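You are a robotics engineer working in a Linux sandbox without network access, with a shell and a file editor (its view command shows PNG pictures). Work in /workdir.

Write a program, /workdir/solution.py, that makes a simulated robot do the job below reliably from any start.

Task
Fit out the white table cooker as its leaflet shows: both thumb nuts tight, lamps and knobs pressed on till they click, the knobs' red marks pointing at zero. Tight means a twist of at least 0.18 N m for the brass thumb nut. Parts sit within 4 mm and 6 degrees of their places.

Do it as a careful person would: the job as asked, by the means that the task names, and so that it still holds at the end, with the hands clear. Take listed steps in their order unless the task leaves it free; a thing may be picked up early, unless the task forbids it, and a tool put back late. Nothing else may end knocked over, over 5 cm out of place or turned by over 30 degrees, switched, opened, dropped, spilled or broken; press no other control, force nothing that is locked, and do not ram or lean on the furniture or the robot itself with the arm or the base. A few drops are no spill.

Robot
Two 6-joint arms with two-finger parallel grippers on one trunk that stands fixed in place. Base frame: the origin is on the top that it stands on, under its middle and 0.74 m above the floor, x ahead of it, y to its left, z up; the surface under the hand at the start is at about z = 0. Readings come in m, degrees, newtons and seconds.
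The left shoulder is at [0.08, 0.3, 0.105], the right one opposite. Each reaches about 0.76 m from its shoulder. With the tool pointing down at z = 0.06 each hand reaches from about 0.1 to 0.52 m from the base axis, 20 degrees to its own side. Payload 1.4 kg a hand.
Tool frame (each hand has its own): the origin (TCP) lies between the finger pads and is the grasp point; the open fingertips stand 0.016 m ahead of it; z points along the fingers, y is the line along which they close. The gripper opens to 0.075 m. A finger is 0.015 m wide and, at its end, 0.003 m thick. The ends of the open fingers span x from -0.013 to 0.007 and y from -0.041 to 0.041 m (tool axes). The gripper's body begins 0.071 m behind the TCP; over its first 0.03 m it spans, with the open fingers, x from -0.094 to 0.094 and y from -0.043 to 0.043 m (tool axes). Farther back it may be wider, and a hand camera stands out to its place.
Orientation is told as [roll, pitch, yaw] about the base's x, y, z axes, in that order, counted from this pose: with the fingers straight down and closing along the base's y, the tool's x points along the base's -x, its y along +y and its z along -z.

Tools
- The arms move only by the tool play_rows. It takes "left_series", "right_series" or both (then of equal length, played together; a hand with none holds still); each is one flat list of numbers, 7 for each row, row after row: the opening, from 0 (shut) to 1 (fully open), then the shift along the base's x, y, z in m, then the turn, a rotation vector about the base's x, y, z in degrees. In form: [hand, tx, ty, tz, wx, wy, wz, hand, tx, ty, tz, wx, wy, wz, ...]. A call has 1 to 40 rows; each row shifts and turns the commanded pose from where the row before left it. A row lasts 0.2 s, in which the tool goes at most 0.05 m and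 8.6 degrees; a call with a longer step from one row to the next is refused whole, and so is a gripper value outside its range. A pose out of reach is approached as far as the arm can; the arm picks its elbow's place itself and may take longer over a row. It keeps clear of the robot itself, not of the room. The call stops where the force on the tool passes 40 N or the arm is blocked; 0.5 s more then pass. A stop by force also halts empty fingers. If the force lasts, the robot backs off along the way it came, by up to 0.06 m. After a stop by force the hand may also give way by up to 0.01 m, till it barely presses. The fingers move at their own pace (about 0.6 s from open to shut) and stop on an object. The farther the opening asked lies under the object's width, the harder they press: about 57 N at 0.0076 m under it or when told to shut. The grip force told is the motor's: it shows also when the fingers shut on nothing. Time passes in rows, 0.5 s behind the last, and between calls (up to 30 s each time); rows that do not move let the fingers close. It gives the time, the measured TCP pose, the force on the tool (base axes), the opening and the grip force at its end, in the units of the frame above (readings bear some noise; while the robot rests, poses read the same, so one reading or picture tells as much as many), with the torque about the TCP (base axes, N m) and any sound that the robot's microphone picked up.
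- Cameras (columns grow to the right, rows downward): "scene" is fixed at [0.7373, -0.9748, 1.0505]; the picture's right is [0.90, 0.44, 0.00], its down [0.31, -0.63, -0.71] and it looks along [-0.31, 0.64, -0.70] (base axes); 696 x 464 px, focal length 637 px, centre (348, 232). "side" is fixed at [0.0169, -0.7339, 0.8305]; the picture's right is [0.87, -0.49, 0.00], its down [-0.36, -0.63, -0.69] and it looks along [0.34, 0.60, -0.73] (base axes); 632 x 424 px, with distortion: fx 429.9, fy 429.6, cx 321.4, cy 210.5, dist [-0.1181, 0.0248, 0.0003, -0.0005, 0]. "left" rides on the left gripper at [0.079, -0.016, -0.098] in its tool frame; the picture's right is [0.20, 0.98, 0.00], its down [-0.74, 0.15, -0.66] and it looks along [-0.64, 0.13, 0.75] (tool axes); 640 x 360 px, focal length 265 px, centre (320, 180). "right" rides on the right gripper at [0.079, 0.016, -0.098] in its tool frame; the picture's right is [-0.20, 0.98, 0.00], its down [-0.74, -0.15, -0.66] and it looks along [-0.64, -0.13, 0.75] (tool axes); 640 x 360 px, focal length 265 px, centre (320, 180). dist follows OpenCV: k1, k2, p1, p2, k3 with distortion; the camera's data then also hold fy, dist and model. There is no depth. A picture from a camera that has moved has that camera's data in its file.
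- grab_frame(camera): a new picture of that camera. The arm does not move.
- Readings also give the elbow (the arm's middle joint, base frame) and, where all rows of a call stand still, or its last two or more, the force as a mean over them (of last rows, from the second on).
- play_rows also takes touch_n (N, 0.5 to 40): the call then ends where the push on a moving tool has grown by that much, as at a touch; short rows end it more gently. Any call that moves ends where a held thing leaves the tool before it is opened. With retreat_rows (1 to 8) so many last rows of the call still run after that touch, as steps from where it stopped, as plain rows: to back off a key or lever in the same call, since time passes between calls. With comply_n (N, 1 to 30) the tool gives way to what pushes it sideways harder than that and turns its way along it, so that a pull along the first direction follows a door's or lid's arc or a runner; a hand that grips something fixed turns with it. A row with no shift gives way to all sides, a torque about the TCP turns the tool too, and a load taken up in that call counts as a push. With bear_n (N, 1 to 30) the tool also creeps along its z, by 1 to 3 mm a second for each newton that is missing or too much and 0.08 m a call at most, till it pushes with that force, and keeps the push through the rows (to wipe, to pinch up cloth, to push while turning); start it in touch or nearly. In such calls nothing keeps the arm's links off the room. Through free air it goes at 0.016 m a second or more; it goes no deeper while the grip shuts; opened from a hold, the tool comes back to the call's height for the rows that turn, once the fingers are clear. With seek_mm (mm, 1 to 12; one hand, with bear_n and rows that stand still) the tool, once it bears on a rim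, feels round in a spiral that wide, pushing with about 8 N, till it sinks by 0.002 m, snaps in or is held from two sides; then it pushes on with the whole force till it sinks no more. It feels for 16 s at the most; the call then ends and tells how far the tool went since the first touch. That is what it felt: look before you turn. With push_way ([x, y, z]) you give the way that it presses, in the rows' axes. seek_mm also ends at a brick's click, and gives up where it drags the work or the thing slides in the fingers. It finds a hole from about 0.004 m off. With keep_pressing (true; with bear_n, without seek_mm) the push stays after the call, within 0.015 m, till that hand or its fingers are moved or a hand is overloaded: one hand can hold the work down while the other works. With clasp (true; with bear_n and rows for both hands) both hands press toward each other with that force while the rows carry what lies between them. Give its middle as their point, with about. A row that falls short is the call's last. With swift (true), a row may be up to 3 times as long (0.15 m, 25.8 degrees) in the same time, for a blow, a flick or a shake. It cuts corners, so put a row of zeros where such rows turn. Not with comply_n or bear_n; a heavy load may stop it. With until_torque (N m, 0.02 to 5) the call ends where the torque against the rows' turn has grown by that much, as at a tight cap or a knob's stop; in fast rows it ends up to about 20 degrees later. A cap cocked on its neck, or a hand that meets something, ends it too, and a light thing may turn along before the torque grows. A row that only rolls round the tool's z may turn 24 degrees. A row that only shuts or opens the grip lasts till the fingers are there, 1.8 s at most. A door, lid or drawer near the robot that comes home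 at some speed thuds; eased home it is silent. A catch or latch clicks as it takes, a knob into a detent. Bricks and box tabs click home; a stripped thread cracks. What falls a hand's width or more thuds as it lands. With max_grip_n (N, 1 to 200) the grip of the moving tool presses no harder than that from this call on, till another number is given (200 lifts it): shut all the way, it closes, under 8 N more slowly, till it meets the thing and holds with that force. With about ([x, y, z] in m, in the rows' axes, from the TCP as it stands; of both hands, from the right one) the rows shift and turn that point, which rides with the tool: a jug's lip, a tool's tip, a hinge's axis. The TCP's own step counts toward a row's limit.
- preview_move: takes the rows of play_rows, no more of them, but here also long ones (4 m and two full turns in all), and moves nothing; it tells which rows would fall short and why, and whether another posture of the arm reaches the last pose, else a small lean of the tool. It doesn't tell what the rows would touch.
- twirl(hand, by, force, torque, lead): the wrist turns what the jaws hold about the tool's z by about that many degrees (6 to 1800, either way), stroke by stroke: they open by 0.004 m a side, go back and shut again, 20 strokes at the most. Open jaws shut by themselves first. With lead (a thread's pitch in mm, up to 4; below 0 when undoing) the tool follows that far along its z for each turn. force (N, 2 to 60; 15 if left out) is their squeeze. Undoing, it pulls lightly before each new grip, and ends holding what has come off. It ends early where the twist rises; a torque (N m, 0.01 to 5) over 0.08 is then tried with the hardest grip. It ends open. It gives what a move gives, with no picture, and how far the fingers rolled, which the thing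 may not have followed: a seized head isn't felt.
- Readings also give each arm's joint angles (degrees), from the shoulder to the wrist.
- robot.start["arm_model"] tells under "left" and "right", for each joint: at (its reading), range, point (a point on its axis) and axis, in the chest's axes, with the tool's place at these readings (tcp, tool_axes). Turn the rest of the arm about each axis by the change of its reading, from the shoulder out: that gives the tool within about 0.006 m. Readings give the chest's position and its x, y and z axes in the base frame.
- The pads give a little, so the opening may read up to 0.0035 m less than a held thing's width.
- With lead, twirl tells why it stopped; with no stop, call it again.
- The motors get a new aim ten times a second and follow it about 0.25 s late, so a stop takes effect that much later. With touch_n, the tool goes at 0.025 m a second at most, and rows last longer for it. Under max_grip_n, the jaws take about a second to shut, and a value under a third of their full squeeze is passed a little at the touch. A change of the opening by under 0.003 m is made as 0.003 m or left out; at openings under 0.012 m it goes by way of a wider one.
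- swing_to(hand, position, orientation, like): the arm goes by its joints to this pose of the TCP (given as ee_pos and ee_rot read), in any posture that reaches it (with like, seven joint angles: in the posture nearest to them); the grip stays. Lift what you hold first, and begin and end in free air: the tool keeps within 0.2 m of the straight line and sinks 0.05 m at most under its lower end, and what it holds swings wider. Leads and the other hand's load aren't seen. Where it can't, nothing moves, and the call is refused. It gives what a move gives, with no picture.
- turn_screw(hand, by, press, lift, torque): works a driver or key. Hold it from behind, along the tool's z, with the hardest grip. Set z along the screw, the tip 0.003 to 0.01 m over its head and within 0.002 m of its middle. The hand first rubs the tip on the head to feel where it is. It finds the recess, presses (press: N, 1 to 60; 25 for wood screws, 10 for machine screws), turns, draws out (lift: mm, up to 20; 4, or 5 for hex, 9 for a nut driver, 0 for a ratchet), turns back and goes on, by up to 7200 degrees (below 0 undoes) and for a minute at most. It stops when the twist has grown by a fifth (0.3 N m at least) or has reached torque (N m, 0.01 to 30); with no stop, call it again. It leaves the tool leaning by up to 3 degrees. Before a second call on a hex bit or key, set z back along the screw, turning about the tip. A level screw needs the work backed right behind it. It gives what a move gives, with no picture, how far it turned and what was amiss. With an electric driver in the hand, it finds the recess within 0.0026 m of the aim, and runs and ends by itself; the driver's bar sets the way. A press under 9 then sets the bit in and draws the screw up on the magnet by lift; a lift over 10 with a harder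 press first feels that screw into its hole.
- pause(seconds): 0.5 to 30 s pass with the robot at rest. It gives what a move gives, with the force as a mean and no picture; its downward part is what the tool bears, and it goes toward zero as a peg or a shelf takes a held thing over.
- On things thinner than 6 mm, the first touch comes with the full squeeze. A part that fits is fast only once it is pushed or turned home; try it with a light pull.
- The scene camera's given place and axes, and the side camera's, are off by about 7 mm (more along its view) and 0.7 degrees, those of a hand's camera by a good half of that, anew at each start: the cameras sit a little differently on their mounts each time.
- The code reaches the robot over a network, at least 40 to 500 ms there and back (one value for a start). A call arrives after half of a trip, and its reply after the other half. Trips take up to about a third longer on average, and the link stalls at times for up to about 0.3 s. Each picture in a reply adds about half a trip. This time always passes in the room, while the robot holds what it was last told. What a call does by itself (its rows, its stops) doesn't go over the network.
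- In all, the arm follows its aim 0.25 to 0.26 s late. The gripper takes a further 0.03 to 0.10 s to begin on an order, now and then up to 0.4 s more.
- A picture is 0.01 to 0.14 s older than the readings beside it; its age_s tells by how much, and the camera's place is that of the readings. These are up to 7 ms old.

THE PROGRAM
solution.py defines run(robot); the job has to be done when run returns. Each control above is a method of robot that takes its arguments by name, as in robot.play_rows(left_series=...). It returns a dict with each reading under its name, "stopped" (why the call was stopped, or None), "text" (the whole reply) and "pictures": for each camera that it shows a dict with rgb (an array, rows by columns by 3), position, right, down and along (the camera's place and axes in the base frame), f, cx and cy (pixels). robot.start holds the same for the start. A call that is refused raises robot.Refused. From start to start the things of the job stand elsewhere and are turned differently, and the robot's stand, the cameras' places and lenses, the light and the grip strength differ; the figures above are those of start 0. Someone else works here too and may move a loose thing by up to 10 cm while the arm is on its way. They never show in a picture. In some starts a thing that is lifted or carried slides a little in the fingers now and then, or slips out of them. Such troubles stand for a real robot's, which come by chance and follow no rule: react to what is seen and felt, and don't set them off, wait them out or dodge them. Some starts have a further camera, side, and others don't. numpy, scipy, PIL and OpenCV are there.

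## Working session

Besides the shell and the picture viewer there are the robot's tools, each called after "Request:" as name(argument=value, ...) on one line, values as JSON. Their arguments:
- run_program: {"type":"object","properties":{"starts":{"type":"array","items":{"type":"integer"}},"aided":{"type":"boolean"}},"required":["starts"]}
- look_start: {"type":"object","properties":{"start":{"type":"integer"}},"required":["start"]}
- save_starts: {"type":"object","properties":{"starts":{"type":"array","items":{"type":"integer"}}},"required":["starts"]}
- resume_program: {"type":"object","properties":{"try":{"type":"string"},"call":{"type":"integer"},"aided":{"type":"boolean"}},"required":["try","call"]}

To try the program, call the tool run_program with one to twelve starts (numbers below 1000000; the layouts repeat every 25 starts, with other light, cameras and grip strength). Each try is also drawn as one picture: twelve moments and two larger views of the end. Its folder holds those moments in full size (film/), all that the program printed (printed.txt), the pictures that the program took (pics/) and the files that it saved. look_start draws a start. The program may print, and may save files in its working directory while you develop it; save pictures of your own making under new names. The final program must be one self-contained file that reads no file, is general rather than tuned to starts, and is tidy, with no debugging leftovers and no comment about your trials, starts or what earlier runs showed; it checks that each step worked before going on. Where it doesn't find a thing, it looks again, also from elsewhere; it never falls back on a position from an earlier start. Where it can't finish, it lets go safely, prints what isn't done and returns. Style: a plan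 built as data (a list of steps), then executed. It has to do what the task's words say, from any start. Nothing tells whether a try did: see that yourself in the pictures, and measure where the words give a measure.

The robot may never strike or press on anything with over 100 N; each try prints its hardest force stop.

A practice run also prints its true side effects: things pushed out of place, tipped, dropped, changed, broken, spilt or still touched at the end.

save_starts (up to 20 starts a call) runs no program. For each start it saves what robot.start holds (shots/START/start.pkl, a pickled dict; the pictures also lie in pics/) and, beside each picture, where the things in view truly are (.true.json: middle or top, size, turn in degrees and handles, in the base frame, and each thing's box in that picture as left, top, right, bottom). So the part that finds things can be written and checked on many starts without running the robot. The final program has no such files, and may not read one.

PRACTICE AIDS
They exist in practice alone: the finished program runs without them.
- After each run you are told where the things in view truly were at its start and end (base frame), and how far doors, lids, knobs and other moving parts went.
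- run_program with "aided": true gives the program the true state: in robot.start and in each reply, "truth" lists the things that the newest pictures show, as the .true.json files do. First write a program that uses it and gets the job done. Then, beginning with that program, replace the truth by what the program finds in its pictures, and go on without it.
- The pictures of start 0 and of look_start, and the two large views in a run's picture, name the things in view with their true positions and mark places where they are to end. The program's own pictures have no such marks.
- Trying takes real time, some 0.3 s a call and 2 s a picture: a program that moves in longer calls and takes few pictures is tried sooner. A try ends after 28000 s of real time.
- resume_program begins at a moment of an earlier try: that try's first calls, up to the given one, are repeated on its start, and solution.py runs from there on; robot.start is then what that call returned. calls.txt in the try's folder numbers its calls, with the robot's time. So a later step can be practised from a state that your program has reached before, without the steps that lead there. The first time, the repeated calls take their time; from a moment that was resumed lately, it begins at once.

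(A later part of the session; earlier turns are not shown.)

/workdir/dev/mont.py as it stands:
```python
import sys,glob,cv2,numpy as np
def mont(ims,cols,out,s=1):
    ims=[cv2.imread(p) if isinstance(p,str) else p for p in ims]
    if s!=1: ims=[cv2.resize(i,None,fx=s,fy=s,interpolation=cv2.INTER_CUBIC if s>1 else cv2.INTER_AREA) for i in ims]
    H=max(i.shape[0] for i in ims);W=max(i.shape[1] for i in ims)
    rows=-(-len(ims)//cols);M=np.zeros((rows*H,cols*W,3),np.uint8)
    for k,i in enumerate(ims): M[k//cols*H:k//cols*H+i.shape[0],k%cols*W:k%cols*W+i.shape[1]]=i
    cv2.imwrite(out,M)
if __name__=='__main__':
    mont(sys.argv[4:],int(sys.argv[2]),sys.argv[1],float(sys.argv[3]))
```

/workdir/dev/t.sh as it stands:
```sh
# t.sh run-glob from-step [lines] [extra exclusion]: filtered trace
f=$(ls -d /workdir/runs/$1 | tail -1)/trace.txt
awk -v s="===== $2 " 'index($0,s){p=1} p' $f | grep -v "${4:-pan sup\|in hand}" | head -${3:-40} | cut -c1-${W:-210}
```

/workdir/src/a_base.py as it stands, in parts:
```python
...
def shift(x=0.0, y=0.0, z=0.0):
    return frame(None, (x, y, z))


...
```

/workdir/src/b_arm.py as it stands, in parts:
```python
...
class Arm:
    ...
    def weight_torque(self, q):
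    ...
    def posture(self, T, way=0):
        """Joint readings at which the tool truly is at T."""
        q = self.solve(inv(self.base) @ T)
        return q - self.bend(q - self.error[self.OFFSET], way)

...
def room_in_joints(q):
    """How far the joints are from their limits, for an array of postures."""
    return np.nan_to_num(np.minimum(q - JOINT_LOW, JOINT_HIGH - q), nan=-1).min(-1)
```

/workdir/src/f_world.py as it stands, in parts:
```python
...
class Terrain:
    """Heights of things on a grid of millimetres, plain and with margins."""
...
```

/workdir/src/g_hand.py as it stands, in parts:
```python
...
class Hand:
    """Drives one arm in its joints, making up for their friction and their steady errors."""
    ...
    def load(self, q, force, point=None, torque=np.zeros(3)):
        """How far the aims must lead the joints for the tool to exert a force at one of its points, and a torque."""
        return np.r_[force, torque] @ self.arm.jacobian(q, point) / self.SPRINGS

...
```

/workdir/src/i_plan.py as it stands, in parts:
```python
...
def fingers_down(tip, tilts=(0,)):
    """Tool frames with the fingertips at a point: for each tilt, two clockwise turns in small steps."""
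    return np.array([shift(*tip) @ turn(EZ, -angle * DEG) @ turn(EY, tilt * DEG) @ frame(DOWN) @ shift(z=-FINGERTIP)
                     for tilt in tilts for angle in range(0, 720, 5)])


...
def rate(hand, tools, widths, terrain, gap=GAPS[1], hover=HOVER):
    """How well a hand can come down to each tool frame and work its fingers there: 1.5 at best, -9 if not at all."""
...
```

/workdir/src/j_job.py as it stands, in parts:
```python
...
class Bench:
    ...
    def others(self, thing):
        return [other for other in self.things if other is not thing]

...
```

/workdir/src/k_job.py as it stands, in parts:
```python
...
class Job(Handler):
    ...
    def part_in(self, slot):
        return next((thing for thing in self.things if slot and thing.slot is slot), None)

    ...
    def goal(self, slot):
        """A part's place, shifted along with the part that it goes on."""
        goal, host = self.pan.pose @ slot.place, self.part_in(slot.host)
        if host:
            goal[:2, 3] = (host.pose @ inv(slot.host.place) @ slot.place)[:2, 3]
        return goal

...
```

Request:
run_program(starts=[76,81,82,83,86,87])

```text
start 76: the program ran to its end; ended at 392 s after 180 calls; force stops 0; side effects: none; picture: runs/015_start76/film.png
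truly, at the start (base frame, m): table cooker pan middle [0.346, 0.056, 0.027], turned 90.0 degrees; support spring middle [0.398, -0.417, 0.007], turned 174.0 degrees; support spring middle [0.355, -0.347, 0.018], turned -158.0 degrees; support spring middle [0.431, -0.298, 0.018], turned 26.0 degrees; cooker element middle [0.229, -0.295, 0.023], turned 180.0 degrees; energy regulator middle [0.462, 0.465, 0.032], turned -52.0 degrees; support spring middle [0.493, -0.343, 0.007], turned 88.0 degrees; support spring middle [0.357, -0.202, 0.018], turned -101.0 degrees; support spring middle [0.358, -0.29, 0.018], turned 177.0 degrees; cooker element middle [0.229, 0.38, 0.023], turned 180.0 degrees; energy regulator middle [0.454, 0.401, 0.032], turned -170.0 degrees; porcelain terminal block middle [0.456, 0.304, 0.018], turned 90.0 degrees; suppressor capacitor middle [0.275, 0.513, 0.008], turned -2.0 degrees; control panel middle [0.14, 0.016, 0.026], turned 86.0 degrees; brass thumb nut middle [0.406, 0.304, 0.015], turned 150.0 degrees; control knob middle [0.381, 0.404, 0.017], turned 90.0 degrees
truly, at the end (base frame, m): table cooker pan middle [0.346, 0.056, 0.027], turned 90.0 degrees; support spring middle [0.398, -0.417, 0.007], turned 174.0 degrees; support spring middle [0.355, -0.347, 0.018], turned -158.0 degrees; support spring middle [0.431, -0.298, 0.018], turned 26.0 degrees; cooker element middle [0.229, -0.295, 0.023], turned 180.0 degrees; energy regulator middle [0.452, 0.153, 0.032], turned 90.0 degrees; support spring middle [0.493, -0.343, 0.007], turned 88.0 degrees; support spring middle [0.357, -0.202, 0.018], turned -101.0 degrees; support spring middle [0.358, -0.29, 0.018], turned 177.0 degrees; cooker element middle [0.229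, 0.38, 0.023], turned -180.0 degrees; energy regulator middle [0.453, -0.043, 0.032], turned 90.0 degrees; porcelain terminal block middle [0.456, 0.304, 0.018], turned 90.0 degrees; suppressor capacitor middle [0.275, 0.513, 0.008], turned -2.0 degrees; control panel middle [0.452, 0.057, 0.038], turned 90.0 degrees; brass thumb nut middle [0.452, -0.11, 0.052], turned -50.0 degrees; control knob middle [0.453, -0.043, 0.052], turned 84.0 degrees
open []
calls 180 sim 392 real 727 cpu 34

start 81: the program ran to its end; ended at 819 s after 467 calls; force stops 0; side effects: none; picture: runs/015_start81/film.png
truly, at the start (base frame, m): table cooker pan middle [0.326, -0.007, 0.027], turned 90.0 degrees; support spring middle [0.499, -0.394, 0.007], turned 91.0 degrees; support spring middle [0.438, -0.467, 0.007], turned -172.0 degrees; support spring middle [0.356, -0.375, 0.018], turned -102.0 degrees; cooker element middle [0.229, -0.345, 0.023], turned 180.0 degrees; energy regulator middle [0.486, 0.447, 0.028], turned 66.0 degrees; support spring middle [0.471, -0.468, 0.007], turned 174.0 degrees; support spring middle [0.437, -0.382, 0.018], turned -140.0 degrees; support spring middle [0.39, -0.467, 0.007], turned -174.0 degrees; cooker element middle [0.229, 0.33, 0.023], turned 180.0 degrees; energy regulator middle [0.439, 0.358, 0.032], turned 161.0 degrees; porcelain terminal block middle [0.456, 0.254, 0.018], turned 90.0 degrees; suppressor capacitor middle [0.407, 0.248, 0.019], turned 90.0 degrees; control panel middle [0.131, -0.01, 0.026], turned 90.0 degrees; brass thumb nut middle [0.359, 0.244, 0.015], turned -90.0 degrees; control knob middle [0.381, 0.354, 0.017], turned 90.0 degrees
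truly, at the end (base frame, m): table cooker pan middle [0.327, -0.007, 0.027], turned 90.0 degrees; support spring middle [0.499, -0.394, 0.007], turned 91.0 degrees; support spring middle [0.438, -0.467, 0.007], turned -172.0 degrees; support spring middle [0.356, -0.375, 0.018], turned -102.0 degrees; cooker element middle [0.229, -0.345, 0.023], turned 180.0 degrees; energy regulator middle [0.486, 0.447, 0.028], turned 66.0 degrees; support spring middle [0.471, -0.468, 0.007], turned 174.0 degrees; support spring middle [0.437, -0.382, 0.018], turned -140.0 degrees; support spring middle [0.39, -0.467, 0.007], turned -174.0 degrees; cooker element middle [0.229, 0.33, 0.023], turned 180.0 degrees; energy regulator middle [0.439, 0.358, 0.032], turned 161.0 degrees; porcelain terminal block middle [0.456, 0.254, 0.018], turned 90.0 degrees; suppressor capacitor middle [0.407, 0.248, 0.019], turned 90.0 degrees; control panel middle [0.432, -0.008, 0.038], turned 90.0 degrees; brass thumb nut middle [0.433, -0.173, 0.051], turned 14.0 degrees; control knob middle [0.381, 0.354, 0.017], turned 90.0 degrees
press orange lamp: the orange lamp does not snap in
press orange lamp: the orange lamp does not snap in
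press orange lamp: the orange lamp does not snap in
press orange lamp: the orange lamp does not snap in
press orange lamp: the orange lamp does not snap in
press orange lamp: the orange lamp does not snap in
CAPPED
open [18, 19]
calls 467 sim 819 real 1629 cpu 51

start 82: the program ran to its end; ended at 521 s after 247 calls; force stops 0; side effects: none; picture: runs/015_start82/film.png
truly, at the start (base frame, m): table cooker pan middle [0.326, -0.01, 0.027], turned 90.0 degrees; support spring middle [0.376, -0.454, 0.01], turned -150.0 degrees; support spring middle [0.475, -0.351, 0.018], turned 81.0 degrees; support spring middle [0.424, -0.228, 0.007], turned -177.0 degrees; cooker element middle [0.229, -0.345, 0.023], turned 180.0 degrees; energy regulator middle [0.47, 0.4, 0.032], turned -78.0 degrees; support spring middle [0.467, -0.225, 0.007], turned -2.0 degrees; support spring middle [0.21, -0.467, 0.007], turned -176.0 degrees; support spring middle [0.395, -0.224, 0.007], turned 175.0 degrees; cooker element middle [0.229, 0.33, 0.023], turned 180.0 degrees; energy regulator middle [0.493, 0.318, 0.028], turned -82.0 degrees; porcelain terminal block middle [0.456, 0.254, 0.018], turned 90.0 degrees; suppressor capacitor middle [0.42, 0.345, 0.019], turned 94.0 degrees; control panel middle [0.131, -0.01, 0.026], turned 90.0 degrees; brass thumb nut middle [0.359, 0.244, 0.015], turned -90.0 degrees; control knob middle [0.381, 0.354, 0.017], turned 90.0 degrees
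truly, at the end (base frame, m): table cooker pan middle [0.326, -0.01, 0.027], turned 90.0 degrees; support spring middle [0.376, -0.454, 0.01], turned -150.0 degrees; support spring middle [0.475, -0.351, 0.018], turned 81.0 degrees; support spring middle [0.424, -0.228, 0.007], turned -177.0 degrees; cooker element middle [0.229, -0.345, 0.023], turned 180.0 degrees; energy regulator middle [0.432, -0.107, 0.032], turned 90.0 degrees; support spring middle [0.467, -0.225, 0.007], turned -2.0 degrees; support spring middle [0.21, -0.467, 0.007], turned -176.0 degrees; support spring middle [0.395, -0.224, 0.007], turned 175.0 degrees; cooker element middle [0.229, 0.33, 0.023], turned -180.0 degrees; energy regulator middle [0.431, 0.089, 0.032], turned 90.0 degrees; porcelain terminal block middle [0.456, 0.254, 0.018], turned 90.0 degrees; suppressor capacitor middle [0.42, 0.345, 0.019], turned 94.0 degrees; control panel middle [0.432, -0.01, 0.038], turned 90.0 degrees; brass thumb nut middle [0.359, 0.244, 0.015], turned -90.0 degrees; control knob middle [0.432, -0.107, 0.052], turned 87.0 degrees
open []
calls 247 sim 520 real 989 cpu 39

start 83: the program ran to its end; ended at 790 s after 489 calls; force stops 0; side effects: none; picture: runs/015_start83/film.png
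truly, at the start (base frame, m): table cooker pan middle [0.337, -0.011, 0.027], turned 90.0 degrees; support spring middle [0.413, -0.419, 0.018], turned -40.0 degrees; support spring middle [0.475, -0.371, 0.018], turned 129.0 degrees; support spring middle [0.349, -0.247, 0.018], turned 43.0 degrees; cooker element middle [0.229, -0.345, 0.023], turned 180.0 degrees; energy regulator middle [0.491, 0.432, 0.029], turned -153.0 degrees; support spring middle [0.449, -0.464, 0.007], turned -8.0 degrees; support spring middle [0.254, -0.224, 0.007], turned -178.0 degrees; support spring middle [0.336, -0.455, 0.01], turned -47.0 degrees; cooker element middle [0.229, 0.33, 0.023], turned -180.0 degrees; energy regulator middle [0.419, 0.278, 0.032], turned 43.0 degrees; porcelain terminal block middle [0.5, 0.237, 0.011], turned 82.0 degrees; suppressor capacitor middle [0.463, 0.381, 0.019], turned -17.0 degrees; control panel middle [0.133, -0.027, 0.026], turned 95.0 degrees; brass thumb nut middle [0.359, 0.244, 0.015], turned -90.0 degrees; control knob middle [0.388, 0.365, 0.017], turned 125.0 degrees
truly, at the end (base frame, m): table cooker pan middle [0.337, -0.011, 0.027], turned 90.0 degrees; support spring middle [0.413, -0.419, 0.018], turned -40.0 degrees; support spring middle [0.475, -0.371, 0.018], turned 129.0 degrees; support spring middle [0.349, -0.247, 0.018], turned 43.0 degrees; cooker element middle [0.229, -0.345, 0.023], turned -180.0 degrees; energy regulator middle [0.491, 0.432, 0.029], turned -153.0 degrees; support spring middle [0.449, -0.464, 0.007], turned -8.0 degrees; support spring middle [0.254, -0.224, 0.007], turned -178.0 degrees; support spring middle [0.336, -0.455, 0.01], turned -47.0 degrees; cooker element middle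 [0.229, 0.33, 0.023], turned -180.0 degrees; energy regulator middle [0.419, 0.278, 0.032], turned 43.0 degrees; porcelain terminal block middle [0.5, 0.237, 0.011], turned 82.0 degrees; suppressor capacitor middle [0.463, 0.381, 0.019], turned -17.0 degrees; control panel middle [0.443, -0.012, 0.038], turned 90.0 degrees; brass thumb nut middle [0.359, 0.244, 0.015], turned -90.0 degrees; control knob middle [0.388, 0.365, 0.017], turned 125.0 degrees
press orange lamp: the orange lamp does not snap in
press orange lamp: the orange lamp does not snap in
press orange lamp: the orange lamp does not snap in
press orange lamp: the orange lamp does not snap in
press orange lamp: the orange lamp does not snap in
press orange lamp: the orange lamp does not snap in
fit orange lamp: the fingers do not get down round the orange lamp
fit orange lamp: the orange lamp was not where it had been
fit orange lamp: the orange lamp was not where it had been
fit orange lamp: the orange lamp was not where it had been
fit orange lamp: the orange lamp was not where it had been
fit orange lamp: the orange lamp was not where it had been
open [18, 19, 20, 21, 16, 17]
calls 489 sim 790 real 1533 cpu 64

start 86: the program ran to its end; ended at 399 s after 232 calls; force stops 0; side effects: none; picture: runs/015_start86/film.png
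truly, at the start (base frame, m): table cooker pan middle [0.34, -0.013, 0.027], turned 91.0 degrees; support spring middle [0.393, -0.334, 0.018], turned 59.0 degrees; support spring middle [0.376, -0.444, 0.018], turned 90.0 degrees; support spring middle [0.444, -0.228, 0.007], turned -1.0 degrees; cooker element middle [0.229, -0.345, 0.023], turned 180.0 degrees; energy regulator middle [0.449, 0.402, 0.032], turned 90.0 degrees; support spring middle [0.471, -0.355, 0.018], turned -148.0 degrees; support spring middle [0.392, -0.248, 0.018], turned -13.0 degrees; support spring middle [0.355, -0.39, 0.018], turned 165.0 degrees; cooker element middle [0.229, 0.33, 0.023], turned 180.0 degrees; energy regulator middle [0.449, 0.328, 0.032], turned 90.0 degrees; porcelain terminal block middle [0.484, 0.235, 0.016], turned -136.0 degrees; suppressor capacitor middle [0.407, 0.248, 0.019], turned 90.0 degrees; control panel middle [0.14, 0.014, 0.026], turned 91.0 degrees; brass thumb nut middle [0.352, 0.212, 0.012], turned -7.0 degrees; control knob middle [0.381, 0.354, 0.017], turned 90.0 degrees
truly, at the end (base frame, m): table cooker pan middle [0.34, -0.013, 0.027], turned 91.0 degrees; support spring middle [0.301, -0.156, 0.018], turned 10.0 degrees; support spring middle [0.378, -0.11, 0.018], turned 172.0 degrees; cooker element middle [0.229, -0.345, 0.023], turned 180.0 degrees; support spring middle [0.299, -0.067, 0.018], turned 125.0 degrees; cooker element middle [0.314, 0.085, 0.043], turned -179.0 degrees; energy regulator middle [0.449, 0.328, 0.032], turned 90.0 degrees; porcelain terminal block middle [0.484, 0.235, 0.016], turned -136.0 degrees; suppressor capacitor middle [0.407, 0.248, 0.019], turned 90.0 degrees; control panel middle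 [0.14, 0.014, 0.026], turned 91.0 degrees; brass thumb nut middle [0.352, 0.212, 0.012], turned -7.0 degrees; control knob middle [0.381, 0.354, 0.017], turned 90.0 degrees; orange pilot lamp middle [0.405, -0.369, 0.022], turned 45.0 degrees; brass thumb nut middle [0.359, 0.298, 0.015], turned -90.0 degrees; control knob middle [0.399, 0.43, 0.017], turned 74.0 degrees; red pilot lamp middle [0.366, -0.298, 0.022], turned -160.0 degrees
fit spring 2: the support spring was not where it had been
open []
calls 232 sim 399 real 792 cpu 57

start 87: the program ran to its end; ended at 834 s after 380 calls; force stops 0; side effects: none; picture: runs/015_start87/film.png
truly, at the start (base frame, m): table cooker pan middle [0.326, -0.01, 0.027], turned 90.0 degrees; support spring middle [0.353, -0.327, 0.018], turned 10.0 degrees; support spring middle [0.493, -0.379, 0.007], turned 88.0 degrees; support spring middle [0.43, -0.228, 0.007], turned -1.0 degrees; cooker element middle [0.229, -0.345, 0.023], turned 180.0 degrees; energy regulator middle [0.45, 0.43, 0.032], turned -176.0 degrees; support spring middle [0.349, -0.406, 0.018], turned -146.0 degrees; support spring middle [0.484, -0.413, 0.01], turned -98.0 degrees; support spring middle [0.442, -0.403, 0.018], turned -174.0 degrees; cooker element middle [0.229, 0.33, 0.023], turned 180.0 degrees; energy regulator middle [0.487, 0.319, 0.029], turned -107.0 degrees; porcelain terminal block middle [0.456, 0.254, 0.018], turned 90.0 degrees; suppressor capacitor middle [0.292, 0.451, 0.008], turned 170.0 degrees; control panel middle [0.131, -0.01, 0.026], turned 90.0 degrees; brass thumb nut middle [0.399, 0.251, 0.015], turned 14.0 degrees; control knob middle [0.381, 0.354, 0.017], turned 90.0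 degrees
truly, at the end (base frame, m): table cooker pan middle [0.326, -0.01, 0.027], turned 90.0 degrees; support spring middle [0.353, -0.327, 0.018], turned 10.0 degrees; support spring middle [0.493, -0.379, 0.007], turned 88.0 degrees; support spring middle [0.43, -0.228, 0.007], turned -1.0 degrees; cooker element middle [0.229, -0.345, 0.023], turned 180.0 degrees; energy regulator middle [0.433, -0.109, 0.032], turned 90.0 degrees; support spring middle [0.349, -0.406, 0.018], turned -146.0 degrees; support spring middle [0.484, -0.413, 0.01], turned -98.0 degrees; support spring middle [0.442, -0.403, 0.018], turned -174.0 degrees; cooker element middle [0.299, 0.089, 0.036], turned 179.0 degrees; energy regulator middle [0.432, 0.088, 0.032], turned 90.0 degrees; porcelain terminal block middle [0.214, -0.011, 0.018], turned -90.0 degrees; suppressor capacitor middle [0.391, -0.01, 0.019], turned -90.0 degrees; control panel middle [0.131, -0.01, 0.026], turned 90.0 degrees; brass thumb nut middle [0.399, 0.251, 0.015], turned 14.0 degrees; control knob middle [0.381, 0.354, 0.017], turned 90.0 degrees
fit left regulator: the energy regulator was not where it had been
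fit left regulator: the fingers do not get down round the energy regulator
fit left regulator: the fingers do not get down round the energy regulator
fit left regulator: the fingers do not get down round the energy regulator
fit left regulator: the fingers do not get down round the energy regulator
fit left regulator: the fingers do not get down round the energy regulator
fit left regulator: the fingers do not get down round the energy regulator
fit left regulator: the fingers do not get down round the energy regulator
fit left regulator: the fingers do not get down round the energy regulator
fit left regulator: the fingers do not get down round the energy regulator
CAPPED
open [11]
calls 380 sim 833 real 1727 cpu 49
```

```bash
cd /workdir; sh dev/t.sh 015_start76 13 100 'pan sup\|track\|marks\|plan '
```

```text
  99 ===== 13 fit control panel try 1 t 228 real 432
 102 grip off [0.4 -0.4 0.3 | 0.0 0.4 -0.0]
 103 width 55.4 of 56.0 force 54 [0.8 -0.1 0.3 | 0.1 0.5 -0.2]
 105 in hand 1 [-0.5 0.2 -0.3 | 0.5 -0.1 -0.2]
 105 goal quality 0.89
 107 in hand 1 [-0.6 0.2 -0.0 | 0.9 -0.2 -0.3]
 109 dab 0 hover [1.4 2.2 6.4] aim [0. 0.] landed [-0.3  2.2 -6.3] [-0.2  0.9  0.1] [0.2, -0.3, -1.0]
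 111 in hand 1 [-0.1 0.3 -1.0 | -1.4 -0.1 -0.0]
 111 seen [-0.5 1.2 0.5 | 0.0 -2.3 -0.2] high 1.8 early 0 IN
 114 CHECK control panel [0.3 1.6 0.0 | 0.1 -0.1 -0.1]
 114 ===== 14 fit right thumb nut try 1 t 252 real 478
 117 grip off [0.5 -0.6 -0.2 | -0.1 0.2 -0.1]
 118 width 23.7 of 26.0 force 28 [1.5 0.1 1.1 | -0.1 0.2 0.1]
 120 in hand 1 [-0.8 -0.0 0.1 | 0.0 -1.5 0.4]
 120 goal quality 1.22
 122 in hand 1 [-0.8 -0.1 0.3 | 0.2 -1.2 0.3]
 124 dab 0 hover [0.  0.3 0.8] aim [0. 0.] landed [ 0.9  0.8 -0.6] [ 0.1 -0.2  0.1] [-0.1, 0.4, 1.1]
 125 in hand 1 [-0.7 -0.1 0.3 | 0.1 -1.0 0.3]
 125 seen [0.7 -0.5 8.5 | 0.2 -0.1 0.1] high 8.6 early 0 
 127 dab 1 hover [ 0.7 -0.3  3.1] aim [-0.25  0.25] landed [-0.6  0.6 -4.4] [0.5 0.1 0. ] [1.1, -1.1, 0.2]
 129 in hand 1 [-0.6 0.0 0.1 | -0.1 -0.6 0.4]
 129 seen [0.9 2.0 0.8 | 0.2 -0.4 0.4] high 0.9 early 0 IN
 132 CHECK right thumb nut [1.3 0.5 -0.5 | -0.0 0.0 -1.1]
 132 ===== 15 tighten right thumb nut try 1 t 286 real 550
 136 stroke right [ -69. -114.]
 138 stroke 0 torque 0.39 [0.02, 0.01, 0.04] grip 12.9 [0.2 -0.2 3.8 | 0.2 0.0 0.1]
 145 CHECK right thumb nut [0.2 -0.3 4.1 | -0.0 -0.0 -0.6]
 149 CHECK right thumb nut [0.5 -0.7 3.6 | 0.0 0.0 0.8]
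 149 ===== 22 fit right knob try 1 t 323 real 612
 153 grip off [0.1 0.7 -0.3 | -0.1 0.1 0.0]
 154 width 32.6 of 34.0 force 27 [0.9 -0.7 1.0 | 0.0 0.0 -0.0]
 156 in hand 1 [-0.8 0.2 -0.3 | -0.2 0.6 1.6]
 156 goal quality 1.29
 158 in hand 1 [-0.4 -0.4 -0.4 | 0.4 -0.4 -2.3]
 160 dab 0 hover [-0.6  0.5  1.9] aim [0. 0.] landed [ 0.3  1.1 -3.5] [0.2 0.1 0.1] [-1.6, 1.9, -0.8]
 162 in hand 1 [-0.2 0.1 -0.6 | -0.5 -0.7 -0.7]
 162 seen [0.2 0.6 -0.3 | 0.1 -1.6 -0.9] high 0.1 early 0 IN
 165 CHECK right knob [0.1 1.3 -0.0 | -0.0 -0.0 -0.0]
 165 ===== 23 press right knob try 1 t 355 real 669
 170 push 8 [0.3 0.6 0.8 | 0.5 0.1 -0.2] [1.2, -0.3, 6.2]
 171 push 13 [-1.7 1.3 -1.6 | 0.6 0.6 -0.2] [0.4, -1.5, 10.9]
 172 HEARD snap
 172 push 17 [-2.6 0.9 -2.8 | 0.5 1.0 -0.3] [-0.6, -0.6, 15.7]
 175 CHECK right knob [0.7 -0.1 1.5 | -0.1 -0.0 -7.8]
 179 CHECK right knob [0.3 -0.0 1.2 | -0.1 -0.0 -8.3]
 179 CHECK right knob [0.4 1.2 0.2 | -0.1 -0.1 -2.2]
 180 ===== end
```

```bash
cd /workdir; export OMP_NUM_THREADS=1; grep -h " dab " runs/015_*/trace.txt | awk '{print}' | sed 's/  */ /g' | cut -c1-110 | awk '$3==0' | head -50; cat > dev/q2.py <<'E'
from lib import *
job,n=pickle.load(open('runs/015_start76/ck_15.pkl','rb'))
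for h in job.hands:
    for q,miss,bias,sense,free,last,d in h.log[-9:]:
        print(h.name[0],(q/DEG).round(0),'miss',(miss/DEG).round(2),'bias',(bias/DEG).round(2)[1:3],sense.round(1)[:4],free,(d/DEG).round(1)[:4])
slot=NUT_SLOTS[0];nut=job.part_in(slot);seat=shift(z=-slot.travel)@job.goal(slot)
tools=fingers_down(seat[:3,3]+6*MM*EZ)[:72]
for h in job.hands:
    print(rate(h,tools,.026,Terrain(job.others(nut)),7*MM).round(1)[::2]);print((room_in_joints(h.arm.posture(tools))/DEG).round()[::2])
E
python3 dev/q2.py
```

```text
 76 dab 0 hover [0.7 1. 4.2] aim [0. 0.] landed [-0.4 0.9 -5.4] [0.1 0.3 0. ] [-0.4, 0.0, 1.9]
 91 dab 0 hover [-0.2 1.5 1.1] aim [0. 0.] landed [0.3 1.5 0.3] [ 0.4 -0.3 -0. ] [-2.1, 1.4, 2.4]
 109 dab 0 hover [1.4 2.2 6.4] aim [0. 0.] landed [-0.3 2.2 -6.3] [-0.2 0.9 0.1] [0.2, -0.3, -1.0]
 124 dab 0 hover [0. 0.3 0.8] aim [0. 0.] landed [ 0.9 0.8 -0.6] [ 0.1 -0.2 0.1] [-0.1, 0.4, 1.1]
 160 dab 0 hover [-0.6 0.5 1.9] aim [0. 0.] landed [ 0.3 1.1 -3.5] [0.2 0.1 0.1] [-1.6, 1.9, -0.8]
 77 dab 0 hover [ 0.5 -1.7 0.3] aim [0. 0.] landed [ 0.6 -1.2 -0.6] [ 0.2 -0. -0.2] [-1.3, -1.8, -0.5]
 99 dab 0 hover [0.9 1.3 4. ] aim [0. 0.] landed [ 0.4 1.2 -0.9] [-0. 0.1 0.2] [-0.8, 1.1, 1.5]
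 134 dab 0 hover [-0.1 1.3 1.5] aim [0. 0.] landed [-0.1 1.2 -4.1] [0.1 0.4 0.1] [-0.2, 0.3, 0.2]
 174 dab 0 hover [-0.8 -0.1 2.8] aim [0. 0.] landed [ 0.4 -1.3 -4.7] [-0.2 0.2 0.1] [-1.4, -1.3, 0.3]
 219 dab 0 hover [ 1.2 -0.7 5.9] aim [0. 0.] landed [-0.2 0.6 1.2] [0.2 0.2 0. ] [-2.4, -1.5, 1.1]
 273 dab 0 hover [-0.3 -1.2 2.2] aim [0. 0.] landed [-0.5 -0.8 -6. ] [-0.2 0.4 0. ] [0.6, -0.7, -0.7]
 322 dab 0 hover [ 1.5 -0.7 5.5] aim [0. 0.] landed [-0.8 -0.8 -5.4] [-0.4 0.8 0. ] [-1.0, -1.2, -0.2]
 367 dab 0 hover [-1. -0.1 8.6] aim [0. 0.] landed [ 1.5 -0.3 -1.1] [ 0.1 -0.4 -0. ] [-2.2, -0.9, 2.6]
 427 dab 0 hover [-1.8 0.5 3.5] aim [0. 0.] landed [-1.5 0.4 -6.6] [-0.7 0.3 0.1] [-0.5, -0.6, 0.4]
 76 dab 0 hover [-1.3 -1.3 5.7] aim [0. 0.] landed [-0.3 -0.7 -0.7] [ 0.3 -0.4 -0.1] [-0.9, 0.1, -0.7]
 173 dab 0 hover [ 0.7 -1.5 3.6] aim [0. 0.] landed [-0.9 -1.6 -5.7] [-0. 0.3 -0.4] [1.1, -0.6, 3.9]
 189 dab 0 hover [ 2. -2.3 4. ] aim [0. 0.] landed [ 0.3 0.1 -5.2] [ 0.5 0.7 -0. ] [-0.4, -1.0, -3.4]
 205 dab 0 hover [ 1.5 -1. 5.8] aim [0. 0.] landed [-0.7 0.9 -3.8] [ 0.2 0.5 -0. ] [-0.8, 1.4, -0.9]
 231 dab 0 hover [1.5 0.7 3.3] aim [0. 0.] landed [-0.1 0.6 -4.9] [ 0.1 0.7 -0.1] [-0.7, 0.4, -0.1]
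 76 dab 0 hover [ 3. -1.8 0.8] aim [0. 0.] landed [ 0.8 -0.8 -4.7] [ 0.5 0.8 -0.1] [0.6, -0.2, -1.3]
 95 dab 0 hover [0.7 0.3 6.2] aim [0. 0.] landed [-0.7 0.5 -1.9] [ 0.1 0.2 -0.3] [-1.0, -0.1, 0.8]
 145 dab 0 hover [ 0.6 -0.4 6.8] aim [0. 0.] landed [-1.7 0.9 -3.8] [ 0.1 0.7 -0. ] [0.1, -0.2, 0.8]
 192 dab 0 hover [0.8 0.7 5.2] aim [0. 0.] landed [ 0.3 -1. -4.3] [-0.5 0.4 -0.1] [-1.1, -1.2, -1.3]
 237 dab 0 hover [-1.3 1.1 -1.3] aim [0. 0.] landed [-1.1 0.2 -5.2] [-0. 0.4 -0.2] [-0.6, 0.2, -0.7]
 290 dab 0 hover [ 2.6 -1.6 3.7] aim [0. 0.] landed [ 0. -1. -4.7] [0.1 0.9 0. ] [0.2, 0.0, 0.3]
 345 dab 0 hover [ 0.2 -0.9 0.6] aim [0. 0.] landed [-2.2 0.8 -8.6] [0.3 1.1 0.1] [-1.0, -0.5, -0.1]
 78 dab 0 hover [0.5 1.2 4.2] aim [0. 0.] landed [-0.7 -1.3 -7.7] [-0.8 0.5 0.1] [-1.9, -3.2, 0.2]
 113 dab 0 hover [-3.1 2.7 4.7] aim [0. 0.] landed [-0.9 1.1 -2.4] [-0.9 -0.4 0.2] [-0.2, -0.6, -0.4]
 135 dab 0 hover [-0.2 0.7 4.4] aim [0. 0.] landed [ 0.7 0. -2.9] [-0.1 0. -0.1] [0.1, -1.0, -0.8]
 155 dab 0 hover [1.1 0.2 4.9] aim [0. 0.] landed [-0.9 -1. -6.5] [-0.4 0.8 0. ] [-1.5, -0.7, -0.4]
 170 dab 0 hover [-0.8 -0.2 3.7] aim [0. 0.] landed [-1.1 -0.7 -8.1] [-0.7 0.9 -0.1] [-0.7, -0.8, -0.9]
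 202 dab 0 hover [1.7 0.9 5.2] aim [0. 0.] landed [-1.3 0.2 -8.9] [-0.5 0.8 0.1] [-1.2, 0.0, -0.3]
 218 dab 0 hover [0.6 0.6 1.7] aim [0. 0.] landed [-2.3 2. -4.3] [ 0.5 0.7 -0.1] [-2.0, 0.6, -1.0]
 93 dab 0 hover [-0.3 -0.7 4.3] aim [0. 0.] landed [-0.1 0.8 0.9] [ 0. -0.2 0.1] [-1.8, 1.3, 4.5]
 111 dab 0 hover [-1.2 0.5 0.7] aim [0. 0.] landed [ 1.1 1.5 -5. ] [ 0.8 -0.4 0.2] [-1.1, 1.1, 0.1]
 128 dab 0 hover [-2.4 -3. 1.3] aim [0. 0.] landed [-1.4 -3.3 1.9] [-0.1 -0.8 -0.3] [-0.9, 0.9, 1.9]
 167 dab 0 hover [1.4 0.9 8.2] aim [0. 0.] landed [ 2.3 -0.9 9.5] [-1. -0.5 0.2] [-3.2, 1.4, 7.4]
 355 dab 0 hover [1.2 0.3 5.9] aim [0. 0.] landed [-0.6 -1.4 -4.1] [ 0.2 0.3 -0.1] [-0.8, 0.6, 1.8]
 370 dab 0 hover [0.1 1.5 1.6] aim [0. 0.] landed [-2.1 0.8 -5. ] [0.2 0.6 0.1] [-2.9, 0.0, -2.7]
r [  28.   40.  -24.  -24.   39. -113.] miss [-0.04  0.05  0.22 -0.11  0.53  0.08] bias [ 0.08 -0.24] [-1.  1. -1.  1.] True [-10.4  21.3 -24.8  31.8]
r [   8.    0.   16.  -24.  -10. -102.] miss [-0.02 -0.04  0.36 -0.05 -0.13 -0.16] bias [ 0.09 -0.16] [-1. -1.  1.  1.] True [-19.9 -40.3  39.6   0.2]
r [  3.   8.   8. -29.   7. -99.] miss [-0.02 -0.19 -0.07  0.14 -0.16 -0.13] bias [ 0.08 -0.03] [-1.  1. -1. -1.] True [-5.3  8.2 -7.1 -5.3]
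r [-17.  29. -19.  -8.   5. -73.] miss [ 0.11  0.45 -0.81  0.26 -0.08  0.1 ] bias [ 0.01 -0.06] [-1.  1. -1.  1.] True [-20.4  20.6 -27.2  21.6]
r [ 11.  -7.  25. -30.   3.  84.] miss [ 0.16  0.02  0.67 -0.05 -0.09 -0.32] bias [ 0.23 -0.64] [ 1. -1.  1. -1.] True [ 28.7 -35.7  42.4 -22.6]
r [-25. -17.  31. -16.   9.  86.] miss [ 0.13  0.43 -0.1   0.08 -0.07 -0.22] bias [ 0.24 -0.19] [-1. -1.  1.  1.] True [-36.6 -10.4   7.3  14.1]
r [ 11.  -3.  18.  -9. -16.  93.] miss [-0.04 -0.43 -0.06  0.09 -0.28 -0.01] bias [ 0.44 -0.23] [ 1.  1. -1.  1.] True [ 36.6  15.  -13.5   7.1]
r [-23.  20.  -6. -13.   5. 110.] miss [ 0.14 -0.12 -0.15  0.04  0.12 -0.29] bias [ 0.23 -0.25] [-1.  1. -1. -1.] True [-33.7  22.1 -24.   -3.1]
r [-20.   8.   0. -10.   0.  -0.] miss [-0.03  0.34 -0.11  0.02  0.03  0.14] bias [ 0.19 -0.3 ] [ 1. -1.  1.  1.] True [  2.5 -11.8   6.1   2.6]
l [-30.  41. -24. -20.  -4. -61.] miss [ 0.07 -0.07  0.63 -0.54 -0.12  0.03] bias [-0.22  0.08] [-1. -1.  1. -1.] False [-0.3 -0.8  4.3 -4.2]
l [-30.  41. -31. -14.  -4. -61.] miss [-0.05 -0.03 -1.21  0.89 -0.03 -0.02] bias [-0.22  0.08] [ 0.  -0.5 -1.   1. ] False [ 0.  -0.2 -6.5  6.7]
l [-13.  16.  13. -31.  40.  85.] miss [-0.15  0.55 -0.6   0.48  0.03  0.09] bias [-0.22  0.08] [ 0.9  1.   1.  -1. ] True [ 16.9 -24.1  42.7 -16.7]
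l [-13.  18.  18. -38.  40.  85.] miss [ 0.   -0.23  0.35 -0.31  0.2  -0.08] bias [ 0.1  -0.29] [ 0.1  1.   1.  -1. ] True [ 0.   2.5  4.  -6.4]
l [-12.  16.  14. -32.  40.  84.] miss [-0.12  0.06 -0.28  0.2  -0.01  0.07] bias [ 0.02 -0.16] [ 0.4 -1.  -1.   1. ] False [ 0.  -2.2 -4.4  6.5]
l [-43.  52. -49. -33. -17. -26.] miss [ 0.03 -0.44  0.61 -0.84 -0.02 -0.1 ] bias [ 0.02 -0.16] [-1. -1.  1. -1.] True [-30.3  35.5 -63.   -1.2]
l [-43.  49. -41. -40. -17. -26.] miss [ 0.01 -0.55  0.05 -0.11 -0.08  0.04] bias [-0.19  0.22] [-1. -1.  1. -1.] True [-0.4 -2.8  8.3 -7.3]
l [-43.  49. -37. -43. -17. -26.] miss [-0.18  0.32  0.06 -0.   -0.08 -0.14] bias [-0.51  0.24] [ 0.8 -1.   1.  -1. ] False [ 0.1 -0.7  3.1 -2.8]
l [-43.  49. -44. -37. -17. -26.] miss [-0.07  0.34 -0.49  0.74  0.    0.04] bias [-0.51  0.24] [ 0.5  1.  -1.   1. ] False [ 0.1  0.9 -8.4  7.6]
[-9.  -9.  -9.  -9.  -9.   1.   1.1  1.2  1.3  1.4 -9.  -9.  -9.  -9.  -9.  -9.  -9.  -9.  -9.  -9.  -9.  -9.   1.4  1.3  1.2  1.1  1.  -9.  -9.  -9.  -9.  -9.  -9.
 -9.  -9.  -9. ]
[  1.   2.   4.   5.   7.   9.  10.  12.  13.   9.  -2. -12. -23. -34. -45. -56. -57. -46. -35. -24. -13.  -2.   8.  13.  12.  10.   9.   7.   6.   4.   2.   1.  -0.
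  -1.  -1.  -0.]
[-9. -9. -9. -9. -9. -9. -9. -9. -9. -9. -9. -9. -9. -9. -9. -9. -9. -9. -9. -9. -9. -9. -9. -9. -9. -9. -9. -9. -9. -9. -9. -9. -9. -9. -9. -9.]
[-57. -57. -57. -57. -57. -57. -57. -57. -57. -57. -57. -57. -57. -57. -57. -57. -57. -57. -57. -57. -57. -57. -57. -57. -57. -57. -57. -57. -57. -57. -57. -57. -57.
 -57. -57. -57.]
```

```bash
cd /workdir; export OMP_NUM_THREADS=1; cat > dev/q3.py <<'E'
from lib import *
D=[]
for f in sorted(glob.glob('runs/015_*/ck_end.pkl')):
    job,n=pickle.load(open(f,'rb'))
    for h in job.hands:
        L=[l for l in h.log if l[4] and l[5]==0.1 and np.abs(l[1]).max()<2*DEG]
        q=np.array([l[0] for l in L]);need=np.array([l[1]+l[2]+l[3]*Hand.FRICTION for l in L])/DEG;s=np.array([l[3] for l in L]);miss=np.array([l[1] for l in L])/DEG
        tau=h.arm.weight_torque(q);D.append((q,need,s,tau,miss,np.array([l[6] for l in L])/DEG))
        out=[]
        for j in range(6):
            k=np.abs(s[:,j])>.9
            A=np.c_[np.ones(k.sum()),s[k,j]];c=np.linalg.lstsq(A,need[k,j],rcond=None)[0];r=need[k,j]-A@c
            out.append('%5.2f %4.2f (%.2f/%.2f)'%(*c,r.std(),np.sqrt((miss[k,j]**2).mean())))
        print(f[14:16],h.name[0],'%3d'%len(L),' '.join(out))
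pickle.dump(D,open('dev/fric.pkl','wb'))
for j in range(6):
    rows=[];y=[]
    for i,(q,need,s,tau,miss,d) in enumerate(D):
        k=np.abs(s[:,j])>.9;E=np.zeros((k.sum(),2*len(D)));E[:,2*i]=1;E[:,2*i+1]=s[k,j]
        rows.append(np.c_[s[k,j]*np.abs(tau[k,j]),tau[k,j],q[k,j],s[k,j]*np.minimum(np.abs(d[k,j]),10),E]);y.append(need[k,j])
    A=np.vstack(rows);y=np.concatenate(y);c=np.linalg.lstsq(A,y,rcond=None)[0];c0=np.linalg.lstsq(A[:,4:],y,rcond=None)[0]
    print(j,c[:4],'res %.3f vs %.3f'%((y-A@c).std(),(y-A[:,4:]@c0).std()),'tau range',np.percentile(A[:,1],[5,95]))
E
python3 dev/q3.py
```

```text
76 r  19 -0.04 0.20 (0.10/0.11)  0.18 0.48 (0.20/0.32) -0.26 0.43 (0.39/0.47) -0.04 0.28 (0.26/0.28) -0.01 0.47 (0.15/0.20) -0.02 0.30 (0.19/0.21)
76 l  35  0.03 0.22 (0.14/0.15)  0.01 0.49 (0.36/0.46) -0.07 0.45 (0.28/0.33) -0.11 0.34 (0.28/0.32) -0.02 0.36 (0.18/0.22) -0.03 0.40 (0.20/0.22)
81 r  66  0.13 0.29 (0.15/0.15)  0.02 0.62 (0.36/0.36) -0.32 0.39 (0.46/0.48)  0.21 0.33 (0.30/0.34) -0.11 0.36 (0.17/0.18) -0.04 0.31 (0.22/0.22)
81 l  25  0.01 0.24 (0.11/0.13)  0.01 0.56 (0.23/0.24) -0.23 0.48 (0.31/0.38)  0.09 0.27 (0.26/0.32)  0.02 0.38 (0.21/0.22) -0.01 0.39 (0.15/0.18)
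82 r  20 -0.01 0.27 (0.15/0.16) -0.01 0.46 (0.23/0.34) -0.11 0.49 (0.25/0.29)  0.01 0.36 (0.20/0.24) -0.05 0.36 (0.17/0.17) -0.04 0.33 (0.23/0.30)
82 l  39 -0.05 0.21 (0.11/0.12) -0.04 0.66 (0.33/0.35) -0.24 0.44 (0.41/0.45)  0.10 0.35 (0.36/0.40)  0.00 0.31 (0.14/0.18) -0.03 0.37 (0.18/0.19)
83 r  63 -0.05 0.21 (0.12/0.12)  0.27 0.63 (0.32/0.36) -0.45 0.38 (0.48/0.50)  0.18 0.23 (0.32/0.37) -0.00 0.38 (0.18/0.21)  0.07 0.37 (0.18/0.18)
83 l  15 -0.08 0.24 (0.12/0.12)  0.16 0.50 (0.16/0.23) -0.26 0.49 (0.26/0.31)  0.11 0.45 (0.15/0.22)  0.09 0.33 (0.16/0.21)  0.00 0.28 (0.19/0.23)
86 r  44 -0.04 0.24 (0.11/0.12) -0.04 0.70 (0.25/0.29) -0.10 0.38 (0.31/0.37)  0.12 0.37 (0.25/0.31)  0.03 0.33 (0.13/0.17)  0.01 0.31 (0.19/0.24)
86 l  21  0.06 0.24 (0.16/0.17)  0.12 0.58 (0.16/0.20) -0.24 0.49 (0.29/0.33)  0.05 0.31 (0.23/0.24)  0.03 0.36 (0.21/0.24) -0.03 0.28 (0.23/0.29)
87 r  18 -0.04 0.27 (0.12/0.13)  0.00 0.63 (0.22/0.26) -0.03 0.54 (0.31/0.38) -0.15 0.30 (0.19/0.23)  0.05 0.45 (0.15/0.17)  0.09 0.30 (0.19/0.22)
87 l  73 -0.47 0.52 (0.81/0.32)  0.39 0.84 (0.92/0.55)  0.25 0.90 (1.01/0.52) -0.04 0.41 (0.83/0.56) -0.43 0.28 (0.81/0.44)  0.19 0.33 (0.34/0.24)
0 [ 0.     0.    -0.046 -0.013] res 0.328 vs 0.333 tau range [0. 0.]
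1 [ 0.046 -0.122  1.26  -0.03 ] res 0.430 vs 0.469 tau range [ 2.121 11.714]
2 [-0.083 -0.01   0.352 -0.023] res 0.520 vs 0.540 tau range [4.767 5.916]
3 [ 0.262 -0.031  0.016  0.017] res 0.415 vs 0.426 tau range [-0.277  0.788]
4 [-0.419 -0.447  0.446  0.008] res 0.310 vs 0.362 tau range [-0.282  0.384]
5 [-0.266  1.021  0.025  0.011] res 0.217 vs 0.224 tau range [-0.027  0.029]
```

```bash
cd /workdir; sh dev/t.sh 015_start81 14 75 'pan sup\|marks\|plan \|in hand\|grip off\|goal q' | cut -c1-170
```

```text
  85 ===== 14 fit right thumb nut try 1 t 173 real 318
  87 track thumb nut sup 0.63/0.58 n 72 mean 1.2 moved [-0.5 1.1 0.0 | 0.0 0.0 -1.1] #7
  93 width 24.8 of 26.0 force 27 [2.1 1.5 0.6 | -0.2 0.1 -0.0]
  95 track thumb nut sup 0.82/0.93 n 29 mean 2.3 moved [0.2 -0.2 -0.3 | -0.0 -0.5 0.1] #8
  97 track thumb nut sup 0.83/0.84 n 37 mean 2.1 moved [-0.1 0.1 -0.3 | -0.0 0.4 0.3] #9
  99 dab 0 hover [0.9 1.3 4. ] aim [0. 0.] landed [ 0.4  1.2 -0.9] [-0.   0.1  0.2] [-0.8, 1.1, 1.5]
 100 track thumb nut sup 0.83/0.82 n 37 mean 2.5 moved [-0.1 0.2 -0.4 | 0.4 0.2 0.0] #10
 100 seen [0.6 1.3 7.6 | 0.4 -0.0 -0.0] high 7.6 early 0 
 102 dab 1 hover [0.9 1.9 3.7] aim [ 0.   -0.25] landed [ 0.6 -0.4 -6.5] [-0.8  0.4 -0. ] [1.6, -1.4, -0.7]
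 104 track thumb nut sup 0.82/0.78 n 37 mean 2.2 moved [-0.2 0.3 -0.4 | 1.2 -0.2 -1.0] #11
 104 seen [0.6 -1.0 -1.1 | 0.4 -0.2 -0.7] high -1.0 early 0 IN
 107 track thumb nut sup 0.81/0.83 n 105 mean 1.2 moved [-0.3 -0.4 -0.7 | 0.1 0.0 -0.7] #12
 107 CHECK right thumb nut [-0.3 -0.4 -0.7 | 0.1 0.0 -0.7]
 107 ===== 15 tighten right thumb nut try 1 t 203 real 385
 110 stroke right [ 115. -113.]
 112 stroke 0 torque 0.08 [0.0, 0.07, 0.03] grip 13.2 [0.2 -2.2 -3.3 | -0.0 0.4 -0.2]
 116 stroke 1 torque 0.28 [0.0, -0.01, 0.04] grip 11.0 [0.5 -1.1 -2.3 | 0.3 0.4 0.3]
 123 track thumb nut sup 0.59/0.58 n 89 mean 1.8 moved [0.0 0.2 3.3 | -0.0 0.0 -0.4] #13
 123 CHECK right thumb nut [0.0 0.2 3.3 | -0.0 0.0 -0.4]
 123 ===== 16 fit left thumb nut try 1 t 252 real 476
 126 track thumb nut sup 0.87/0.88 n 88 mean 3.6 moved [-1.4 0.3 -0.0 | -0.0 -0.0 -0.4] #14
 128 width 24.8 of 26.0 force 27 [0.1 -0.0 1.2 | -0.1 -0.1 -0.2]
 130 track thumb nut sup 0.83/0.83 n 50 mean 2.1 moved [-0.2 0.1 -0.1 | -0.9 0.1 0.3] #15
 132 track thumb nut sup 0.81/0.83 n 46 mean 2.6 moved [-0.3 0.3 -0.2 | -1.0 0.5 -0.2] #16
 134 dab 0 hover [-0.1  1.3  1.5] aim [0. 0.] landed [-0.1  1.2 -4.1] [0.1 0.4 0.1] [-0.2, 0.3, 0.2]
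 136 track thumb nut sup 0.63/0.65 n 51 mean 2.3 moved [-0.2 0.2 -0.4 | -1.4 0.5 -0.0] #17
 136 seen [0.2 0.6 -0.2 | -0.4 -0.1 0.2] high -0.1 early 0 IN
 139 track thumb nut sup 0.78/0.79 n 82 mean 3.4 moved [-0.1 -0.1 -0.2 | -0.0 -0.0 -0.0] #18
 139 CHECK left thumb nut [-0.1 -0.1 -0.2 | -0.0 -0.0 -0.0]
 139 ===== 17 tighten left thumb nut try 1 t 277 real 523
 142 stroke left [ 117. -117.]
 144 stroke 0 torque -0.10 [-0.03, 0.01, 0.04] grip 9.3 [0.1 1.1 0.8 | 0.2 -0.3 0.4]
 148 stroke 1 torque -0.19 [0.05, 0.01, 0.02] grip 13.6 [-0.8 1.3 -2.6 | 0.2 0.2 0.1]
 152 stroke 2 torque -0.04 [0.04, 0.02, 0.04] grip 13.7 [-1.2 0.3 -1.1 | -0.0 0.1 0.5]
 156 stroke 3 torque 0.17 [-0.15, 0.02, 0.0] grip 14.6 [-2.3 -0.1 -1.6 | 0.1 0.6 0.6]
 163 track thumb nut sup 0.76/0.76 n 88 mean 3.5 moved [-0.1 0.1 2.2 | 0.0 -0.0 -0.5] #19
 163 CHECK left thumb nut [-0.1 0.1 2.2 | 0.0 -0.0 -0.5]
 163 ===== 18 fit orange lamp try 1 t 357 real 672
 166 track orange lamp sup 0.70/0.70 n 53 mean 2.1 moved [-1.1 0.3 -0.0 | 0.0 0.0 0.5] #20
 168 width 14.7 of 15.0 force 28 [0.3 -0.0 -0.2 | 0.2 -0.2 -0.1]
 170 track orange lamp sup 0.79/0.78 n 29 mean 0.9 moved [-0.4 -0.4 0.2 | -0.6 0.8 -0.5] #21
 172 track orange lamp sup 0.77/0.78 n 38 mean 1.4 moved [-0.5 0.2 -0.0 | 0.4 0.9 -0.6] #22
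 174 dab 0 hover [-0.8 -0.1  2.8] aim [0. 0.] landed [ 0.4 -1.3 -4.7] [-0.2  0.2  0.1] [-1.4, -1.3, 0.3]
 176 track orange lamp sup 0.34/0.35 n 18 mean -0.0 moved [-1.2 0.7 -0.1 | 0.7 1.1 0.0] #23
 176 track orange lamp sup 0.50/0.57 n 17 mean 0.6 moved [6.0 -3.5 -0.4 | -2.9 -4.8 0.3] #24
 176 seen [6.5 -3.6 -0.3 | -3.4 -5.9 1.1] high 0.4 early 0 IN
 179 track orange lamp sup 0.44/0.43 n 29 mean 1.1 moved [0.1 0.0 -0.3 | 0.0 0.0 -0.1] #25
 179 CHECK orange lamp [0.1 0.0 -0.3 | 0.0 0.0 -0.1]
 179 ===== 19 press orange lamp try 1 t 381 real 718
 183 push 8 [-1.3 1.4 1.8 | 0.6 0.1 0.2] [0.8, -0.3, 5.1]
 184 push 13 [-2.9 1.5 -0.1 | 0.5 0.6 0.2] [0.9, 0.5, 11.1]
 185 push 17 [-3.2 1.6 -1.2 | 0.5 0.9 0.2] [0.6, 0.6, 13.7]
 186 push 21 [-3.5 1.9 -2.5 | 0.4 1.2 0.3] [0.2, -0.4, 18.2]
 187 push 24 [-3.8 1.1 -3.5 | 0.2 1.5 0.3] [0.4, -0.6, 21.7]
 188 push 27 [-4.7 0.9 -5.5 | -0.2 2.0 0.1] [0.2, 0.1, 24.6]
 191 track orange lamp sup 0.35/0.33 n 18 mean 0.3 moved [0.4 0.6 0.1 | -0.0 0.0 -0.1] #26
 191 CHECK orange lamp [0.4 0.6 0.1 | -0.0 0.0 -0.1]
 195 push 8 [-1.7 4.1 1.7 | 0.9 0.1 0.3] [0.3, 0.9, 5.2]
 196 push 13 [-3.1 4.1 -0.1 | 0.6 0.8 0.4] [0.0, -0.5, 11.3]
 197 push 17 [-4.0 4.9 -1.1 | 0.5 1.1 0.5] [1.5, -0.4, 14.6]
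 198 push 21 [-4.3 4.7 -2.4 | 0.4 1.4 0.5] [1.1, 0.2, 19.5]
 199 push 24 [-5.1 4.2 -4.5 | 0.2 1.7 0.6] [0.4, -1.3, 22.7]
 200 push 27 [-5.3 3.8 -6.9 | -0.1 2.1 0.5] [0.4, 0.0, 23.6]
 203 track orange lamp sup 0.37/0.38 n 25 mean 1.2 moved [-0.6 0.4 1.2 | -0.0 -0.0 -0.0] #27
 203 CHECK orange lamp [-0.6 0.4 1.2 | -0.0 -0.0 -0.0]
 209 inspect orange lamp (np.float64(0.43), '[-0.7 1.3 -1.0 | 4.5 2.8 0.2]', array([-0.049,  0.078,  0.996])) ['#28', '#29', '#30']
 209 TROUBLE the orange lamp does not snap in 
 209 ===== 18 fit orange lamp try 2 t 417 real 790
 211 track orange lamp sup 0.42/0.48 n 35 mean 1.5 moved [-0.1 -0.7 -0.0 | 0.0 0.0 1.0] #31
 213 width 13.7 of 15.0 force 28 [-1.3 -0.6 0.4 | -0.2 -0.1 -0.1]
 215 track orange lamp sup 0.88/0.83 n 29 mean 1.9 moved [0.7 -1.4 -0.2 | -2.8 -1.7 0.2] #32
 217 track orange lamp sup 0.76/0.76 n 40 mean 1.3 moved [1.2 -1.4 0.2 | -2.6 -2.8 0.8] #33
 219 dab 0 hover [ 1.2 -0.7  5.9] aim [0. 0.] landed [-0.2  0.6  1.2] [0.2 0.2 0. ] [-2.4, -1.5, 1.1]
 220 track orange lamp sup 0.49/0.45 n 37 mean 0.3 moved [0.7 -0.2 0.0 | -0.5 -1.3 -0.2] #34
 220 seen [-2.2 2.8 16.5 | 2.3 1.7 -0.8] high 16.9 early 0 
```

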